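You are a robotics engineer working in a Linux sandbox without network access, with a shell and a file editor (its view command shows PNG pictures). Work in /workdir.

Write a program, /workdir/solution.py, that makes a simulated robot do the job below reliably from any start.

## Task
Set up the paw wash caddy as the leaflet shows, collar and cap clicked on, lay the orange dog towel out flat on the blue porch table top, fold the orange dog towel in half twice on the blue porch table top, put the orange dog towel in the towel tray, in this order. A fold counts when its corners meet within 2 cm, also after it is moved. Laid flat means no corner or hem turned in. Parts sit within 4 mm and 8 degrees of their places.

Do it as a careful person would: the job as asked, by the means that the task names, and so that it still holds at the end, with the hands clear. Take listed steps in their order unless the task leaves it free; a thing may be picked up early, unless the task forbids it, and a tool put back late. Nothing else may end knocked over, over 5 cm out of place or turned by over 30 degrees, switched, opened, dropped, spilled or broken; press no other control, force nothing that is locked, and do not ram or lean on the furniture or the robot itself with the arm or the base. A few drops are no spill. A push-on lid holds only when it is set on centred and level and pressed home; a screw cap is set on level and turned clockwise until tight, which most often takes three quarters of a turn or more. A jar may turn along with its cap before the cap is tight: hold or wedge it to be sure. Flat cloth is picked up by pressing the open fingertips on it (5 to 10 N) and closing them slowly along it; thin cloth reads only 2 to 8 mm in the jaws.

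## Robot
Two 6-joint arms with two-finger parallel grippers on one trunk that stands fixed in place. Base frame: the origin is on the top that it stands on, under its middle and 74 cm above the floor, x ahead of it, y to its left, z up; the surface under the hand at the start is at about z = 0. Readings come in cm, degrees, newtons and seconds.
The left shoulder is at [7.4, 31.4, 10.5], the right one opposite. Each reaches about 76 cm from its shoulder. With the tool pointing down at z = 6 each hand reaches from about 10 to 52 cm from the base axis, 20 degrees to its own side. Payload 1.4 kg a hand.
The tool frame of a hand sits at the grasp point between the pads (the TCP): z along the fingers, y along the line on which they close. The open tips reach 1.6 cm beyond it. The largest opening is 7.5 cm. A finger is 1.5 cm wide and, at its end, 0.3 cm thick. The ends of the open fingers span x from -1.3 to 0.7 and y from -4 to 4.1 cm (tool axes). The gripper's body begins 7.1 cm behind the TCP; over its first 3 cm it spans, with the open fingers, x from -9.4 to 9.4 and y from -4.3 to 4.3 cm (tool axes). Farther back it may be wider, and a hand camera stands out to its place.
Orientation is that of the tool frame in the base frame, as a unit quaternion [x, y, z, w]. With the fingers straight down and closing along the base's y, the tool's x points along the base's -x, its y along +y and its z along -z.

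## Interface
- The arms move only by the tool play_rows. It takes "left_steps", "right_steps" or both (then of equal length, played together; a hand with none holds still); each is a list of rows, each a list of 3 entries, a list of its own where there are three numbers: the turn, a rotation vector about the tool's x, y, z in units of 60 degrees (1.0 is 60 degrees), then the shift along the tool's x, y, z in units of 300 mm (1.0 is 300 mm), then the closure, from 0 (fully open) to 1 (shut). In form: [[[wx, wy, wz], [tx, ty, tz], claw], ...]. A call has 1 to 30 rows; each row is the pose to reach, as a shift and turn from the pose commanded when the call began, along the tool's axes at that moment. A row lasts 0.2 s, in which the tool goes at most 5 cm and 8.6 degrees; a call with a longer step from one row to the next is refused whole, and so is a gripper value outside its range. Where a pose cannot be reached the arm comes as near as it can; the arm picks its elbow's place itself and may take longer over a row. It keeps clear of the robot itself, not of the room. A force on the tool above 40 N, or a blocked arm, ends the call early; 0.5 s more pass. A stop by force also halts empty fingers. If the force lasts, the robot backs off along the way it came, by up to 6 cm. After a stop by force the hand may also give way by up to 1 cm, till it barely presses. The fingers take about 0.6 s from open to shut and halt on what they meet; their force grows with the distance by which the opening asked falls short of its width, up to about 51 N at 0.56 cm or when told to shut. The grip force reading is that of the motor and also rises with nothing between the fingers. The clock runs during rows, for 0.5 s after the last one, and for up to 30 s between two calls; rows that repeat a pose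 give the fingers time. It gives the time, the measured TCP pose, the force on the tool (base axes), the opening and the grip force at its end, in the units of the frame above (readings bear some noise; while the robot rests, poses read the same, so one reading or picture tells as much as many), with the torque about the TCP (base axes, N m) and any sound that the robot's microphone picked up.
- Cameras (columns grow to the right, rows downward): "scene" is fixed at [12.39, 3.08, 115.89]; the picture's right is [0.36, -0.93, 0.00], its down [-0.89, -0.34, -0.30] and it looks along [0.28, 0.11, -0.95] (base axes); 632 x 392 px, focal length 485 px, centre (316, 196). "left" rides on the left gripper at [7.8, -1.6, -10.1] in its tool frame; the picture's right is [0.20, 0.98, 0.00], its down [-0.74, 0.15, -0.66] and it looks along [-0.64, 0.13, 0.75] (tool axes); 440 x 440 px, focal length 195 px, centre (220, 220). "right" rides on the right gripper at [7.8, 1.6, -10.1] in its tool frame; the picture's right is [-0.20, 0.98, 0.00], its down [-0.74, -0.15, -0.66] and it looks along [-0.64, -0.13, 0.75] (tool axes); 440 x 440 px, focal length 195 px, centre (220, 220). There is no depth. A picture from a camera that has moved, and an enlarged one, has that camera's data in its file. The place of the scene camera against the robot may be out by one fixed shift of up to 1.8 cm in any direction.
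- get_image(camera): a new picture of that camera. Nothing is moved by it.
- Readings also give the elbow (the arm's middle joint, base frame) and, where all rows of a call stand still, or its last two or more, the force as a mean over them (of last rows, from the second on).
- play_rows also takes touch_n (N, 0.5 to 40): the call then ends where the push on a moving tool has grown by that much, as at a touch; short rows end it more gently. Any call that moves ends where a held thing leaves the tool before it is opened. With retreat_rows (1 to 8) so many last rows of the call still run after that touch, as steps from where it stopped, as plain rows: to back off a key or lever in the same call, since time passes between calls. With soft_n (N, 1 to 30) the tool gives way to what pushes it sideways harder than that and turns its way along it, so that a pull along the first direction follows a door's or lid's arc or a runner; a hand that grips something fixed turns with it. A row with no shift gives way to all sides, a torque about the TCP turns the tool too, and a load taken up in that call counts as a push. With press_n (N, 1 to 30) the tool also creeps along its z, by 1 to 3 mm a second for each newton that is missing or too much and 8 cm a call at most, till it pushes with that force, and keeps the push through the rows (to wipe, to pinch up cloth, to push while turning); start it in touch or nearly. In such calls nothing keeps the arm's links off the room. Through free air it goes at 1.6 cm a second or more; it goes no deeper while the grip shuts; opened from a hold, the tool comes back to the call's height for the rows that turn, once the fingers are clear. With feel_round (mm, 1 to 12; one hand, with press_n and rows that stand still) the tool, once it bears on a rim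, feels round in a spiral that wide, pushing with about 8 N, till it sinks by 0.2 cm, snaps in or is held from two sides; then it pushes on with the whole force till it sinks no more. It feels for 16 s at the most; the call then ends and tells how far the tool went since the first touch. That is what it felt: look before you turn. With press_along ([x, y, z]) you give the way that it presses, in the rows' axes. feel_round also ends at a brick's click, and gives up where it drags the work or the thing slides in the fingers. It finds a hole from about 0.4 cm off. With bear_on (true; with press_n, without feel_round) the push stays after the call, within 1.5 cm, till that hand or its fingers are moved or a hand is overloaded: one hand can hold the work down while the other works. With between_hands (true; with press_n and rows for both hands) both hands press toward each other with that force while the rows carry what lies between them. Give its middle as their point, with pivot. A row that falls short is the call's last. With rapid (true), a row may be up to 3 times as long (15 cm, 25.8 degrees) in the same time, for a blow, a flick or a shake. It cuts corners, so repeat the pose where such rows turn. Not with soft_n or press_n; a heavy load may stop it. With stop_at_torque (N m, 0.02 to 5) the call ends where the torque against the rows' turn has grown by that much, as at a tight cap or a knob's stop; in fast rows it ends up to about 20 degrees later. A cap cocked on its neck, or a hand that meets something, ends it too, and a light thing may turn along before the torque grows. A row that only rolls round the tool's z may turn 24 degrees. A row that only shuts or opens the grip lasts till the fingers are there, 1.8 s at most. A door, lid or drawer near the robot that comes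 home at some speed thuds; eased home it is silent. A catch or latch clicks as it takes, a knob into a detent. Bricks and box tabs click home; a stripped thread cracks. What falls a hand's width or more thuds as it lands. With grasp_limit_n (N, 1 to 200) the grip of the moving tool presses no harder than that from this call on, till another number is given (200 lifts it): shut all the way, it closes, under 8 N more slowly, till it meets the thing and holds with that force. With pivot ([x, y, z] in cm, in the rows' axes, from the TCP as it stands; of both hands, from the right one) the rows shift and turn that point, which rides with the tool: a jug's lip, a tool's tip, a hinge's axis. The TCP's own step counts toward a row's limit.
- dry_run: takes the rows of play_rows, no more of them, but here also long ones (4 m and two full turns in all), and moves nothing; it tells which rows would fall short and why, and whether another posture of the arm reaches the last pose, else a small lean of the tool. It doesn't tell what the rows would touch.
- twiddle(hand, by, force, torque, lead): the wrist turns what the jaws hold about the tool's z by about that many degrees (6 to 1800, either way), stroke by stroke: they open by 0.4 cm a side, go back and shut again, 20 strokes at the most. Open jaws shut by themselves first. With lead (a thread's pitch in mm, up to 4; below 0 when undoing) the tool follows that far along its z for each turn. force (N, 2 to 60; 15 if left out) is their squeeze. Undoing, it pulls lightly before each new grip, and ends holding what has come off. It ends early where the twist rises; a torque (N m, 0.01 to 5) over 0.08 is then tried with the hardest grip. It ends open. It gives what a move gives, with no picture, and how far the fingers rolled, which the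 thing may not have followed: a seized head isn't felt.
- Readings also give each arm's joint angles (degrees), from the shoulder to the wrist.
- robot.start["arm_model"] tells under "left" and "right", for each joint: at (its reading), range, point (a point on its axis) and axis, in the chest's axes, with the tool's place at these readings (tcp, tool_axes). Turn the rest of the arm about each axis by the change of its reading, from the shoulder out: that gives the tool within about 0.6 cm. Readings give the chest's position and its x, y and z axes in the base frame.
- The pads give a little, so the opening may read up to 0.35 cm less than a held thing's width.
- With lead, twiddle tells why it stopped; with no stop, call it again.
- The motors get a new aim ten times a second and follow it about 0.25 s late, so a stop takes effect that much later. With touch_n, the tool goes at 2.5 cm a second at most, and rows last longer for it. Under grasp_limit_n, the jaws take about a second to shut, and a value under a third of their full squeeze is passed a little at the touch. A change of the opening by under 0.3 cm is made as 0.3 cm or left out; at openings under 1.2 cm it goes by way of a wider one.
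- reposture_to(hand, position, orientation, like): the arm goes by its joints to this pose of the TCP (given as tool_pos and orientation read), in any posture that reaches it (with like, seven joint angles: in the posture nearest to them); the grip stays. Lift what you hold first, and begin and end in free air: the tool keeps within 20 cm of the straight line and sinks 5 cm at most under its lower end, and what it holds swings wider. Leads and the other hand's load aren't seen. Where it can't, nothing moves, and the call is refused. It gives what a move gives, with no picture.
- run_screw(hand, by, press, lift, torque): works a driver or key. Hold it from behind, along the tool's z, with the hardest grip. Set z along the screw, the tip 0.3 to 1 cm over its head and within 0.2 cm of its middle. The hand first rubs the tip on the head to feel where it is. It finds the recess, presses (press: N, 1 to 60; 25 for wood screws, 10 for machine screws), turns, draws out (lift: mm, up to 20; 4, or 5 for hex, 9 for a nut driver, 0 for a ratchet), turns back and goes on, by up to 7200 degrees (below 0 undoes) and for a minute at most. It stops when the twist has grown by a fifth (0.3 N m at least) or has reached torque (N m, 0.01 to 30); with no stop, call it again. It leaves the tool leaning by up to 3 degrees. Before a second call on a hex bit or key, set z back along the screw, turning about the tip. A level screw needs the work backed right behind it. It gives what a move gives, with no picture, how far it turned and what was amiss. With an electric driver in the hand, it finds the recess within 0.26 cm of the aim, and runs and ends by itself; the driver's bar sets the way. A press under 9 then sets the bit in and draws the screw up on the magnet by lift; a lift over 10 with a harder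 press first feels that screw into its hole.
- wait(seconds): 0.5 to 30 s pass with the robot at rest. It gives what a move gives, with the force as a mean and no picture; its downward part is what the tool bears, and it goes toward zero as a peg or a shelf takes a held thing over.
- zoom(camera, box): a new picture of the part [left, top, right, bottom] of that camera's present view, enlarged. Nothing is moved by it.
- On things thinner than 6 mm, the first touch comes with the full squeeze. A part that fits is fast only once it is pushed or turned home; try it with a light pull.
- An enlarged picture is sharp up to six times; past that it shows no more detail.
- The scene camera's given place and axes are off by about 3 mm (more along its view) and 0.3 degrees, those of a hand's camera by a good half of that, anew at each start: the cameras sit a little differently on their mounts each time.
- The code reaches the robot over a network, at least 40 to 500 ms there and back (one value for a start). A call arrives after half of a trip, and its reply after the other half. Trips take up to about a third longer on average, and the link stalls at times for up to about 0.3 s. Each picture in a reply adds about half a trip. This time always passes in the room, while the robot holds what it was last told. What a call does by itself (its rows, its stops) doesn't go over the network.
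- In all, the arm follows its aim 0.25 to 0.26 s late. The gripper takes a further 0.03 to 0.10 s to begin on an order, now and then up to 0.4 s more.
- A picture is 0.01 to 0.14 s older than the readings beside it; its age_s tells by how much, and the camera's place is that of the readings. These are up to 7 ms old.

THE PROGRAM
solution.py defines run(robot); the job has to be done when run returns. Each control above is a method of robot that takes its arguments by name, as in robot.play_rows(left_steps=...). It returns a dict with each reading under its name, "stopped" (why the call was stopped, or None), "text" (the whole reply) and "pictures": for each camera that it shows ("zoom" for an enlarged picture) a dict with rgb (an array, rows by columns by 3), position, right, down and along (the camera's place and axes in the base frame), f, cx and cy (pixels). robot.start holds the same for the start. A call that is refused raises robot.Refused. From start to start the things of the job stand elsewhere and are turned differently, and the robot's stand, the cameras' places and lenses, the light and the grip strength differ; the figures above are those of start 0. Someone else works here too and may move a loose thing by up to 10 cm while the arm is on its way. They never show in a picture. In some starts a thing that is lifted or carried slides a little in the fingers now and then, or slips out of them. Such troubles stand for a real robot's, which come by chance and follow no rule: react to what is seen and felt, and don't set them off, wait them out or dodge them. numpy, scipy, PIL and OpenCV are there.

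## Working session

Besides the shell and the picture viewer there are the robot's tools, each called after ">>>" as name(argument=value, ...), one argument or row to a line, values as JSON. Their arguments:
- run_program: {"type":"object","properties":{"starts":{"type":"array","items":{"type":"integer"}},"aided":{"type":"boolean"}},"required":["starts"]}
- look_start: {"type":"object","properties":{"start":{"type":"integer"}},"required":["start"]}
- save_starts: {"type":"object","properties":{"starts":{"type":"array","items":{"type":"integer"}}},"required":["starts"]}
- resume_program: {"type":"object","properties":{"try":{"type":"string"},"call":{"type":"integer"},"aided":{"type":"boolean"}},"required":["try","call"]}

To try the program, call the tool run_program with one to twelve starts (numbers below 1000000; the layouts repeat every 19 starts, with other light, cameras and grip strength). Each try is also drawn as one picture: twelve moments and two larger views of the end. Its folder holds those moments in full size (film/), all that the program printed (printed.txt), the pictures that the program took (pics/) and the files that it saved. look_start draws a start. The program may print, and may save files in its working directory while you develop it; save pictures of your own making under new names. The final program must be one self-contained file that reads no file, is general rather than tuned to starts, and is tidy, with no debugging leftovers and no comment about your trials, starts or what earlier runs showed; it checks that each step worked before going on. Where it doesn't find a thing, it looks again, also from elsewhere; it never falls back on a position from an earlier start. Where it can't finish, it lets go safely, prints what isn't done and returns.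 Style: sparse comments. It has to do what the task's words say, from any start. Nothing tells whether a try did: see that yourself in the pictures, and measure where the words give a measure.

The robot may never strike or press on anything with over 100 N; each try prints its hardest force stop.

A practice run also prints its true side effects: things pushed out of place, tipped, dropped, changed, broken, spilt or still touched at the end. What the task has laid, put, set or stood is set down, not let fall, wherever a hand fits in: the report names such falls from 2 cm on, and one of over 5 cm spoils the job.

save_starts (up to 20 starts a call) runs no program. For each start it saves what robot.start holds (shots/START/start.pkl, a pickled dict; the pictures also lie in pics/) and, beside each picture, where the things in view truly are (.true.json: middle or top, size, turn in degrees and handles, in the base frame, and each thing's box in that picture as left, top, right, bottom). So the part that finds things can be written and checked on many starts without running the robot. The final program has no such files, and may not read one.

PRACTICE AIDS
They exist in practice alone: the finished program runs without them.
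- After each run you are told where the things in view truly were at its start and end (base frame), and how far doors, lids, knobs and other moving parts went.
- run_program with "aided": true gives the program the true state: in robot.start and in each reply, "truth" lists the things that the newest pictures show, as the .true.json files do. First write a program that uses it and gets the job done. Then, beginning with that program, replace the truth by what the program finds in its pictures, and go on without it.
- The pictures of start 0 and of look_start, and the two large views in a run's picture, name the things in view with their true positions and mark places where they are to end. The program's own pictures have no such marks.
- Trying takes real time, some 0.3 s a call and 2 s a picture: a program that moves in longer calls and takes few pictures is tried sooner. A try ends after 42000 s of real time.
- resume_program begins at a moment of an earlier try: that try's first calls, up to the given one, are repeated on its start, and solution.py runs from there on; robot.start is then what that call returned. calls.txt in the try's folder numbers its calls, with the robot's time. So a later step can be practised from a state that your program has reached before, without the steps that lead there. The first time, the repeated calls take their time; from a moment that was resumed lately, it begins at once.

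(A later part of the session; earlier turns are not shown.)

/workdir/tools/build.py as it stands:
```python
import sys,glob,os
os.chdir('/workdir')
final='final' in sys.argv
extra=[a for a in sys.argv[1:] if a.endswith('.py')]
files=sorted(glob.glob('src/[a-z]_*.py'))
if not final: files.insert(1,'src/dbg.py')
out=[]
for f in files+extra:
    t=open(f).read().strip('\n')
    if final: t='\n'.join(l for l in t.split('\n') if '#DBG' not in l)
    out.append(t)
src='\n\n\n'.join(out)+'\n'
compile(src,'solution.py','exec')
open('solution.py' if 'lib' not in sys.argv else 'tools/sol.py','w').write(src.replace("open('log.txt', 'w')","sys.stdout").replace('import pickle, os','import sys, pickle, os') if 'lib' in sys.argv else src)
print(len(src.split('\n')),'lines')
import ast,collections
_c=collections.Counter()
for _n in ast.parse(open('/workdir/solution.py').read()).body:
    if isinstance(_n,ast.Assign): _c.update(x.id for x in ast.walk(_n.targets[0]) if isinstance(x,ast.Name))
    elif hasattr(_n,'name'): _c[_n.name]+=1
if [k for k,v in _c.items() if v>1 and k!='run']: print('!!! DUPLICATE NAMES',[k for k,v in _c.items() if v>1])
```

```bash
cd /workdir && cat /tmp/lib.py /tmp/main.py /tmp/mk.sh
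```

```text
def peek(w, arm, at, yaw, name, dist=12, pitch=32, z=5.0, pad=7):
    spot = at * [1, 1, 0] - dist * toward(yaw) + z * UP
    for dy in (0, 15, -15, 30, -30):
        q = arm.ik(hand_pose(spot, yaw + dy, pitch))
        if q is not None:
            w.travel(arm, q, 0)
            dbg_img(name, w.look(arm, at * [1, 1, 0] + 1.5 * UP, pad).rgb)
            return
    dbg('no peek', name)


def pat(w, arm, spots, across, span, z, force):
    for p in spots:
        R = w.stances(arm, p, across, 0)[0][1]
        if arm.pose()[2, 3] > 12 or np.linalg.norm(w.tip(arm)[:2] - p[:2]) > 6:
            w.travel(arm, arm.ik(w.leaning(arm, p + 8 * UP, R)), 1 - span / OPEN)
        w.carry({arm: [tip_pose(p + 5.5 * UP, R)]}, 2.0)
        w.press_on({arm: tip_pose(p + z * UP, R)}, force)
        dbg('pat', w.tip(arm) - p, arm.force)
        w.carry({arm: [tip_pose(p + 5.5 * UP, R)]}, 2.0)
    w.withdraw(arm)


def params():
    lines = open('/tmp/queue.txt').read().strip().split('\n')
    open('/tmp/queue.txt', 'w').write('\n'.join(lines[1:]))
    P = eval('dict(' + lines[0] + ')')
    dbg('PARAMS', P)
    for k, v in P.items():
        if k[:5] == 'scoop':
            SCOOPS[int(k[5])] = v
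        elif k.isupper():
            globals()[k] = v
    return P


def fold_pleat(self, C, P):
    left, right = self.arms
    u, v = self.axes(C)
    a, b, span, p0, p1 = P['pleat']
    along = {arm: -arm.out * v for arm in self.arms}
    corners = {left: C[0], right: C[3]}
    turns = {arm: about(square_to(-along[arm]), TILT) @ hand_pose(u, heading(u), p0)[:3, :3] for arm in self.arms}
    self.hover({arm: (c + a * u + b * along[arm], turns[arm], -along[arm]) for arm, c in corners.items()}, span, 3.5)
    for arm in self.arms:
        corners[arm] = self.refine(arm, corners[arm], u, along[arm], 1)
    grasps = {arm: (c + a * u + b * along[arm], turns[arm], -along[arm]) for arm, c in corners.items()}
    self.carry({arm: [self.finger_pose(g, 2.0, span)] for arm, g in grasps.items()}, 2.0)
    pressed = self.pinch(grasps, span)
    holds = {arm: np.array([u, along[arm]]) @ (pressed[arm] - corners[arm]) for arm in corners}
    dbg('holds', *holds.values()); self.snap('shut', corners); dbg_state(self, 'shut', False)
    half = (np.linalg.norm(C[0] - C[3]) - holds[left][1] - holds[right][1]) / 2 + TAUT
    middle = (self.tip(left) + self.tip(right)) / 2 * [1, 1, 0]
    anchor = self.home - 2 * ALONG
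    stops = [middle + 3 * UP, anchor + 18.5 * UP, anchor + 14 * UP]
    turns = {arm: hand_pose(u, heading(u), 0)[:3, :3] for arm in self.arms}
    self.lead_through({arm: [c + arm.out * half * v for c in stops] for arm in self.arms}, turns, 2.0)
    far = {arm: anchor + 16 * u + arm.out * LONG / 2 * v for arm in self.arms}

    def look(slack):
        for arm in self.arms:
            far[arm] = self.refine(arm, far[arm], -u, along[arm], 1, slack)

    def arc(arm, angle):
        radius, t = SHORT / 2 - holds[arm][0] + P.get('over', 0), np.radians(angle)
        return (far[arm] + (radius * np.cos(t) - SHORT / 2) * u + (holds[arm][1] - TAUT) * along[arm]
                + (radius * np.sin(t) + 0.8) * UP - STAGGER * v)

    look(6.0)
    self.lead_through({arm: [arc(arm, t) for t in (90, 75, 60, 45)] for arm in self.arms}, turns, 1.5)
    look(2.5)
    turns = {arm: hand_pose(u, heading(u), p1)[:3, :3] for arm in self.arms}
    self.lead_through({arm: [arc(arm, t) for t in (30, 15)] for arm in self.arms}, turns, 1.5)
    look(1.5)
    self.place_tips({arm: arc(arm, 0) + 0.3 * UP for arm in self.arms}, turns)
    self.snap('down', self.arms); dbg_state(self, 'down', False)
    self.let_go({arm: -along[arm] for arm in self.arms}, span)
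    return far[left], far[right] - STAGGER * v


def scoop_lab(self, C, P):
    left, right = self.arms
    u, v = self.axes(C)
    depth, span, t0, force, inset = P['lab']
    SCOOPS[1] = (depth, span, t0, t0, force, 0)
    along = {arm: -arm.out * v for arm in self.arms}
    corners = {left: C[0], right: C[3]}
    turns = self.over_hem(corners, u, along, inset, 1)
    T = dbg_corners(); T = {left: T[np.linalg.norm(T - C[0], axis=1).argmin()], right: T[np.linalg.norm(T - C[3], axis=1).argmin()]}
    for arm in self.arms:
        corners[arm] = self.refine(arm, corners[arm], u, along[arm], 1)
    grasps = {arm: (c + depth * u + inset * along[arm], turns[arm], -u) for arm, c in corners.items()}
    self.carry({arm: [self.finger_pose(g, 2.0, span)] for arm, g in grasps.items()}, 2.0)
    top = 0.3
    self.press_on({arm: self.finger_pose(g, top - 0.1, span) for arm, g in grasps.items()}, force)
    plan, sweep, spans = P['plan'], {}, {}
    for arm, (p, R, way) in grasps.items():
        pin = (self.tip(arm) - corners[arm]) @ u + arm.opening / 2
        dbg('LAB pin', round(pin, 2))
        spans[arm] = [span] + [max(0, pin + 0.3 + f) for f, _ in plan]
        q = [arm.ik(self.finger_pose((p, about(square_to(way), t - t0) @ R, way), top, max(s, 0.5)), arm.q, -3) for s, t in zip(spans[arm], [t0] + [t for _, t in plan])]
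        sweep[arm] = [arm.aim + x - q[0] for x in q]

    def report():
        self.snap('lab', self.arms)
        now = np.array(truth('dog towel')['own_corners']); out = []
        for a in self.arms:
            R = a.pose()[:3, :3]; jaw = R[:, 1] * np.sign(R[:, 1] @ u) * a.opening / 2
            c = now[np.linalg.norm(now - T[a], axis=1).argmin()] + [.35, .4, 0] - T[a]
            out += [np.r_[(self.tip(a) - jaw - corners[a])[[0, 2]], (self.tip(a) + jaw - corners[a])[[0, 2]]].round(2), c[[0, 2]].round(1), a.opening]
        dbg('LAB', *out)
    report()
    if P.get('steps'):
        for k in range(1, len(plan) + 1):
            self.play({a: [(s[k - 1] + s[k]) / 2, s[k]] for a, s in sweep.items()}, {a: 1 - vec((s[k - 1] + s[k]) / 2, s[k]) / OPEN for a, s in spans.items()})
            report()
    else:
        self.play({a: s[1:] + 2 * s[-1:] for a, s in sweep.items()}, {a: 1 - np.array(s[1:]) / OPEN for a, s in spans.items()})
        report()
    self.play({arm: [arm.q + t * (arm.aim - arm.q) for t in (0.5, 0, 0)] for arm in grasps}, {arm: 1 for arm in grasps})
    dbg('LAB grip', *[a.opening for a in grasps])
    self.glide({a: [shifted(a.pose(), 7 * UP)] for a in grasps}, 2.0)
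    self.snap('lab', self.arms)
    now = np.array(truth('dog towel')['own_corners']) + [.35, .4, 0]
    dbg('LAB up', *[(now[np.linalg.norm(now - self.tip(a), axis=1).argmin()] - self.tip(a), a.opening) for a in self.arms])


def run(robot):
    w=dbg_auto(robot,Folder); P=params(); at=_STATE['from']; upto=P.get('upto','tray')
    try:
        if at=='flat':
            sheet=w.see_towel(); dbg_state(w,'flat',False)
            if 'lab' in P: return scoop_lab(w,sheet.corners(),P)
            aims=fold_pleat(w,sheet.corners(),P) if 'pleat' in P else w.fold_across(sheet.corners())
            sheet=w.see_towel(2); dbg_state(w,'half'); dbg_keep(w,'half'); w.is_true(sheet,aims,2,0)
            if upto=='half': return
        if at=='half': sheet=w.see_towel(2); dbg_state(w,'half',False)
        if at!='quarter':
            aims=w.fold_along(sheet.corners())
            sheet=w.see_towel(4); dbg_state(w,'quarter'); dbg_keep(w,'quarter'); w.is_true(sheet,aims,4,0)
        else: sheet=w.see_towel(4); dbg_state(w,'quarter',False)
        C=sheet.corners(); u,v=w.axes(C)
        if P.get('peek'):
            peek(w,w.right,C[2]-3*u,80,'side'); peek(w,w.right,C[3]+2*v,30,'side',dist=9)
        if P.get('pat'):
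            pat(w,w.right,[C[2]+a*v-b*u for a,b in P['pat']],u,4.0,2.2,6)
            sheet=w.see_towel(4); dbg_state(w,'quarter_pat')
            peek(w,w.right,C[2]-3*u,80,'side')
        if upto=='quarter': return
        w.stow(sheet.corners()); w.is_stowed(); dbg_state(w,'tray')
    except Exception:
        import traceback; dbg(traceback.format_exc())
cd /workdir; cat /tmp/lib.py /tmp/main.py > /tmp/exp.py; python3 tools/build.py /tmp/exp.py
```

```bash
cd /workdir && cat src/a_geom.py src/b_arm.py
```

```text
"""Sets up the paw wash caddy, then spreads and folds the dog towel and puts it in its tray."""
import copy
import itertools

import cv2
import numpy as np
from scipy import ndimage
from scipy.optimize import least_squares
from scipy.spatial.transform import Rotation

UP = np.array([0.0, 0.0, 1.0])


class Failed(Exception):
    pass


def vec(*v):
    return np.array(v, float)


def unit(v):
    return v / (np.linalg.norm(v, axis=-1, keepdims=True) + 1e-12)


def turn(w):
    """Rotation matrix of a rotation vector (radians)."""
    return cv2.Rodrigues(np.asarray(w, float))[0]


def about(axis, deg):
    return turn(unit(axis) * np.radians(deg))


def turn_of(R):
    return Rotation.from_matrix(R).as_rotvec()


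def frame(p, R):
    T = np.eye(4)
    T[:3, :3], T[:3, 3] = R, p
    return T


def upright(p):
    return frame(p, np.eye(3))


def twist(x):
    return frame(x[:3], turn(x[3:6]))


def inv(T):
    return frame(-T[:3, :3].T @ T[:3, 3], T[:3, :3].T)


def apply(T, X):
    return np.asarray(X, float) @ T[:3, :3].T + T[:3, 3]


def shifted(T, d):
    return frame(T[:3, 3] + d, T[:3, :3])


def blend(A, B, t):
    R = turn(t * turn_of(B[:3, :3] @ A[:3, :3].T)) @ A[:3, :3]
    return frame(A[:3, 3] + t * (B[:3, 3] - A[:3, 3]), R)


def gap(A, B):
    """Distance (cm) and angle (degrees) between two poses."""
    return np.linalg.norm(A[:3, 3] - B[:3, 3]), np.degrees(np.linalg.norm(turn_of(A[:3, :3].T @ B[:3, :3])))


def heading(v):
    return np.degrees(np.arctan2(v[1], v[0]))


def toward(deg):
    return vec(np.cos(np.radians(deg)), np.sin(np.radians(deg)), 0)


def wrap(deg, period=360):
    return (deg + period / 2) % period - period / 2


def hand_pose(p, yaw, pitch, roll=0.0):
    """Fingers down, leaning by pitch toward the heading yaw, then rolled about themselves."""
    y, t, r = np.radians([yaw, pitch, roll])
    return frame(p, turn([0, 0, y]) @ turn([0, -t, 0]) @ np.diag([-1.0, 1, -1]) @ turn([0, 0, r]))


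def tip_pose(p, R):
    """The hand's pose, turned by R, that has its fingertips over p and their lowest corners at its height."""
    return frame(p - R @ vec(-0.3, 0, 1.6) + 0.8 * abs(R[2, 0]) * UP, R)


class View:
    """A picture with its camera; T maps camera axes (right, down, along) to the room."""

    def __init__(self, rgb, T, f, c):
        self.rgb, self.T, self.f, self.c = rgb, T, f, np.asarray(c, float)

    @classmethod
    def of(cls, pic):
        R = Rotation.from_matrix(np.array([pic['right'], pic['down'], pic['along']], float).T).as_matrix()
        return cls(np.asarray(pic['rgb']), frame(pic['position'], R), pic['f'], (pic['cx'] - 0.5, pic['cy'] - 0.5))

    def at(self, T):
        return View(self.rgb, T, self.f, self.c)

    @property
    def eye(self):
        return self.T[:3, 3]

    def project(self, X):
        d = (np.asarray(X, float) - self.eye) @ self.T[:3, :3]
        return self.c + self.f * d[..., :2] / np.maximum(d[..., 2:], 0.1)

    def ray(self, uv):
        d = (np.asarray(uv, float) - self.c) / self.f
        return np.concatenate([d, np.ones_like(d[..., :1])], -1) @ self.T[:3, :3].T

    def on_plane(self, uv, z):
        d = self.ray(uv)
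        return self.eye + d * ((z - self.eye[2]) / np.minimum(d[..., 2:], -1e-3))

    def inside(self, uv, margin=1.0):
        h, w = self.rgb.shape[:2]
        return ((uv[..., 0] > margin) & (uv[..., 0] < w - 1 - margin)
                & (uv[..., 1] > margin) & (uv[..., 1] < h - 1 - margin))


def sample(img, uv):
    """Bilinear look-up of img at an array of (column, row) points."""
    flat = np.asarray(uv, np.float32).reshape(-1, 2)
    n = len(flat)
    grid = np.zeros((n // 1000 + 1, 1000, 2), np.float32)
    grid.reshape(-1, 2)[:n] = np.clip(flat, -1e4, 1e4)
    out = cv2.remap(img, grid, None, cv2.INTER_LINEAR, borderMode=cv2.BORDER_REPLICATE)
    return out.reshape((-1,) + img.shape[2:])[:n].reshape(np.shape(uv)[:-1] + img.shape[2:])
JOINTS = [0, 1, 3, 4, 5, 6]
DRAG = vec(0.18, 1.0, 0.7, 0.7, 0.5, 0.45)
STIFFNESS = np.radians([80, 80, 80, 10, 10, 10])
RUN_UP = vec(0.5, 0.9, 0.9, 1.0, 0.9, 1.0)
OPEN = 7.5
DEG6 = vec(1, 1, 1, *np.radians([1, 1, 1]))


class Arm:
    """Kinematics and state of one arm. `errors` holds base shift, joint offsets and camera shift."""

    def __init__(self, side, start):
        self.side = side
        self.out = 1 if side == 'left' else -1
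        m = start['arm_model'][side]
        chest = np.array(start['chest position'], float)
        self.zero = np.array(m['at'], float)[JOINTS]
        self.range = np.array(m['range'], float)[JOINTS]
        self.points = np.array(m['point'], float)[JOINTS] + chest
        self.axes = unit(np.array(m['axis'], float)[JOINTS])
        self.tool = frame(m['tcp'] + chest, Rotation.from_matrix(np.array(m['tool_axes']).T).as_matrix())
        self.base = self.points[0] * [1, 1, 0]
        self.errors = np.zeros(18)
        self.claw = 0.0
        self.lag = np.array([-DRAG, DRAG])
        self.update(start)
        self.aim = self.q.copy()
        self.synced = False
        self.mount = inv(self.read) @ View.of(start['pictures'][side]).T

    def update(self, reply):
        s = self.side
        self.read = frame(reply[s + '_tool_pos'], Rotation.from_quat(reply[s + '_orientation']).as_matrix())
        rounded = np.array(reply[s + '_joint angles'], float)[JOINTS]
        exact = self.solve(self.read, rounded)
        self.q = rounded if exact is None else (rounded + exact) / 2
        self.force = np.array(reply[s + '_contact_force'], float)
        self.opening = reply[s + '_opening']

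    def chain(self, q):
        R, t, points, axes = np.eye(3), np.zeros(3), [], []
        for point, axis, a in zip(self.points, self.axes, np.radians(q - self.zero)):
            points.append(R @ point + t)
            axes.append(R @ axis)
            Q = turn(axis * a)
            R, t = R @ Q, R @ (point - Q @ point) + t
        return frame(t, R) @ self.tool, np.array(points), np.array(axes)

    def solve(self, T, q):
        q = np.array(q, float)
        for _ in range(20):
            now, points, axes = self.chain(q)
            e = np.r_[T[:3, 3] - now[:3, 3], 20 * turn_of(T[:3, :3] @ now[:3, :3].T)]
            if np.abs(e).max() < 2e-3:
                return q
            J = np.vstack([np.cross(axes, now[:3, 3] - points).T, 20 * axes.T])
            step = np.linalg.solve(J.T @ J + 0.05 * np.eye(6), J.T @ e)
            q += np.degrees(step * min(1, 0.5 / np.abs(step).max()))
        return None

    def stand(self, errors):
        return frame(self.base, np.eye(3)) @ twist(errors[:6] * DEG6) @ frame(-self.base, np.eye(3))

    def pose(self, q=None, errors=None):
        """Where the tool truly is at these readings."""
        errors = self.errors if errors is None else errors
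        return self.stand(errors) @ self.chain((self.q if q is None else q) + errors[6:12])[0]

    def lens(self, errors=None):
        return self.mount @ twist((self.errors if errors is None else errors)[12:] * DEG6)

    def camera(self, q=None, errors=None):
        return self.pose(q, errors) @ self.lens(errors)

    def ik(self, T, near=None, margin=3.5):
        """Readings at which the tool truly has this pose, or None."""
        if near is None:
            bearing = heading(T[:3, 3] - self.base)
            near = vec(self.axes[0, 2] * bearing, 30, 85, 45, 90, 0)
            for roll in (0, 70, -70):
                q = self.ik(T, near + [0, 0, 0, 0, 0, roll], margin)
                if q is not None:
                    return q
            return None
        q = self.solve(inv(self.stand(self.errors)) @ T, near + self.errors[6:12])
        if q is None:
            return None
        q -= self.errors[6:12]
        return q if (q > self.range[:, 0] + margin).all() and (q < self.range[:, 1] - margin).all() else None

    def trail(self, way):
        """How far each joint stays behind its aim when it moves this way (1 or -1)."""
        return np.where(way > 0, self.lag[1], self.lag[0])

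    def learn(self, way):
        """Takes the present lag as that of the joints that have just come this way (0: unknown)."""
        lag = np.clip(self.aim - self.q, -2.5 * DRAG - 0.3, 2.5 * DRAG + 0.3)
        change = np.where(way == 0, 0, lag - self.trail(way))
        self.lag = self.lag + change * np.where([way < 0, way > 0], 1.0, 0.5)
        middle = self.lag.mean(0)
        half = np.clip((self.lag[1] - self.lag[0]) / 2, 0.6 * DRAG, 1.6 * DRAG)
        middle = np.where(way == 0, middle, lag - way * half)
        self.lag = np.array([middle - half, middle + half])

    def jacobian(self, q, point):
        """Shift (cm) and turn (degrees) of a point of the room that rides with the tool, per degree."""
        _, points, axes = self.chain(q + self.errors[6:12])
        stand = self.stand(self.errors)
        axes = axes @ stand[:3, :3].T
        return np.vstack([np.radians(1) * np.cross(axes, point - apply(stand, points)).T, axes.T])

    def strain(self, q, point, force):
        """How far the aim has to lie beyond q for the tool to exert this force at that point."""
        return self.jacobian(q, point)[:3].T @ force / np.radians(100) / STIFFNESS

    def bearing(self, p):
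        return heading(p - self.base)

    def links(self, q=None):
        """Balls (centres, radii) that wrap the arm up to the wrist."""
        P = apply(self.stand(self.errors), self.chain((self.q if q is None else q) + self.errors[6:12])[1])
        P[0, 2] = 0
        balls = [(a + t * (b - a), r) for a, b, r in zip(P[:-1], P[1:], (5, 5, 6, 4.5, 4.5))
                 for t in np.linspace(0, 1, int(np.linalg.norm(b - a) / 3) + 2)]
        return np.array([c for c, _ in balls]), np.array([r for _, r in balls], float)


def hand_shape(opening):
    """Balls (centres in tool axes, radii) that wrap the fingers and the gripper's body."""
    balls = []
    for z in np.arange(1.2, -6.1, -0.8):
        thick = np.interp(-z, [-1.6, 5.5], [0.2, 1.15])
        heel = np.interp(-z, [-1.6, 2.5, 4, 5.2], [-1.1, -5, -6.5, -9.4])
        for x in np.linspace(0.5 - thick, heel + thick, int((0.5 - heel) / 1.2) + 2):
            balls += [(x, s * (opening / 2 + thick), z, thick + 0.15) for s in (1, -1)]
    balls += [(x, y, -7.4, 1.4) for x in np.linspace(-8.2, -0.6, 5) for y in np.linspace(-4, 4, 5)]
    balls += [(-4.4, 0, z, 3.3) for z in (-10, -13, -16)]
    balls = np.array(balls)
    return balls[:, :3], balls[:, 3]


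def hand_balls(arm, opening):
    centres, radii = hand_shape(opening)
    eye = arm.mount[:3, 3] - 1.1 * arm.mount[:3, 2]
    rod = [eye + t * (vec(-2, 0, -12) - eye) for t in (0, 0.25, 0.45, 0.65, 0.85)]
    return np.vstack([centres, rod]), np.r_[radii, 1.9, 1, 1, 1, 1]


class Body:
    """Both arms, moved through rows that are worked out in joint angles."""

    def __init__(self, robot):
        self.robot = robot
        self.left, self.right = Arm('left', robot.start), Arm('right', robot.start)
        self.arms = (self.left, self.right)
        self.heard = ''

    def call(self, name, **args):
        try:
            reply = getattr(self.robot, name)(**args)
        except self.robot.Refused as why:
            raise Failed(f'{name} was refused: {why}')
        for arm in self.arms:
            if arm.side + '_tool_pos' in reply:
                arm.update(reply)
        self.heard += str(reply.get('heard', ''))
        dbg_call(self, name, args, reply)  #DBG
        return reply

    def sync(self, arm):
        """After a stop the commanded pose is unknown: command one outright."""
        aim = np.clip(arm.aim, arm.range[:, 0] + 2, arm.range[:, 1] - 2)
        T = arm.chain(aim)[0]
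        try:
            self.call('reposture_to', hand=arm.side, position=T[:3, 3].tolist(),
                      orientation=Rotation.from_matrix(T[:3, :3]).as_quat().tolist(),
                      like=np.insert(arm.q, 2, 0).tolist())
        except Failed as why:
            dbg('no sync', why)  #DBG
            return
        arm.aim, arm.synced = aim, True

    def play(self, paths, claws=None, **options):
        """paths: {arm: joint angles, one set a row}. Returns the last reply; ends at a stop."""
        n = max(len(p) for p in paths.values())
        claws = {arm: np.atleast_1d((claws or {}).get(arm, arm.claw)) for arm in paths}
        for first in range(0, n, 30):
            args = dict(options)
            for arm, path in paths.items():
                part, shut = ([rows[min(k, len(rows) - 1)] for k in range(first, min(n, first + 30))]
                              for rows in (path, claws[arm]))
                back = inv(arm.chain(arm.aim)[0])
                steps = [back @ arm.chain(q)[0] for q in part]
                args[arm.side + '_steps'] = [[(np.degrees(turn_of(D[:3, :3])) / 60).tolist(),
                                              (D[:3, 3] / 30).tolist(), float(c)] for D, c in zip(steps, shut)]
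                arm.aim, arm.claw = np.array(part[-1]), shut[-1]
            reply = self.call('play_rows', **args)
            short = any('out of reach' in key for key in reply)
            if reply['stopped'] or short or 'press_n' in options:
                for arm in paths:
                    arm.aim, arm.synced = arm.q.copy(), False
                reply['stopped'] = reply['stopped'] or (short and 'out of reach') or None
                break
        return reply

    @staticmethod
    def split(arm, stops, speed):
        """Rows through these joint angles, at most `speed` cm each."""
        rows, last = [], arm.aim
        for q in stops:
            far, angle = gap(arm.chain(last)[0], arm.chain(q)[0])
            swing = np.abs(q - last).max()
            n = int(max(far / speed, angle / min(6.0, 3 * speed), swing / min(5.0, 3 * speed))) + 1
            rows += [last + (q - last) * k / n for k in range(1, n + 1)]
            last = q
        return rows

    @staticmethod
    def line(arm, poses, step=2.0, begin=None):
        """Joint angles along straight lines through true poses."""
        q = arm.q if begin is None else begin
        last, out = arm.pose(q), []
        for T in poses:
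            far, angle = gap(last, T)
            n = int(max(far / step, angle / 6)) + 1
            for k in range(1, n + 1):
                q = arm.ik(blend(last, T, k / n), q, margin=2.5 if k == n else 0.5)
                if q is None:
                    raise Failed(f'the {arm.side} hand cannot reach {np.round(T[:3, 3])}')
                out.append(q)
            last = T
        return out

    @staticmethod
    def lead(arm, path):
        """Adds to a path what each joint needs to overcome its friction."""
        out, last, ahead = [], arm.q, np.clip(arm.aim - arm.q, *arm.lag)
        for q in path:
            ahead = np.clip(ahead + 12 * DRAG * (q - last), *arm.lag)
            out.append(np.clip(q + ahead, arm.range[:, 0] + 1.2, arm.range[:, 1] - 1.2))
            last = q
        return out

    def follow(self, arm, path, speed=3.0, claw=None, **options):
        rows = self.split(arm, self.lead(arm, path), speed)
        return self.play({arm: rows}, None if claw is None else {arm: claw}, **options)

    def move(self, arm, *poses, speed=3.0, claw=None, **options):
        return self.follow(arm, self.line(arm, poses, 0.8 * speed), speed, claw, **options)

    def arrive(self, arm, T, away):
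        """Backs off toward `away` and comes to T in one run of every joint, so that their lag repeats."""
        back, goal = self.line(arm, [shifted(T, away), T], 99)[-2:]
        way = np.where(goal >= back, 1, -1)
        back = goal - way * np.maximum(np.abs(goal - back), RUN_UP)
        aims = [back + arm.trail(np.where(way * (back - arm.q) < 0, -way, way)), back + arm.trail(way), goal + arm.trail(way)]
        rows = self.split(arm, aims[:1], 1.5) + aims[:1] + [aims[1] + t * (aims[2] - aims[1]) for t in (0.25, 0.5, 0.75, 1, 1, 1)]
        reply = self.play({arm: rows})
        if not reply['stopped']:
            arm.learn(way)
        return reply

    def grip(self, arm, width, rows=3, **options):
        return self.play({arm: [arm.aim] * rows}, {arm: float(np.clip(1 - width / OPEN, 0, 1))}, **options)
```

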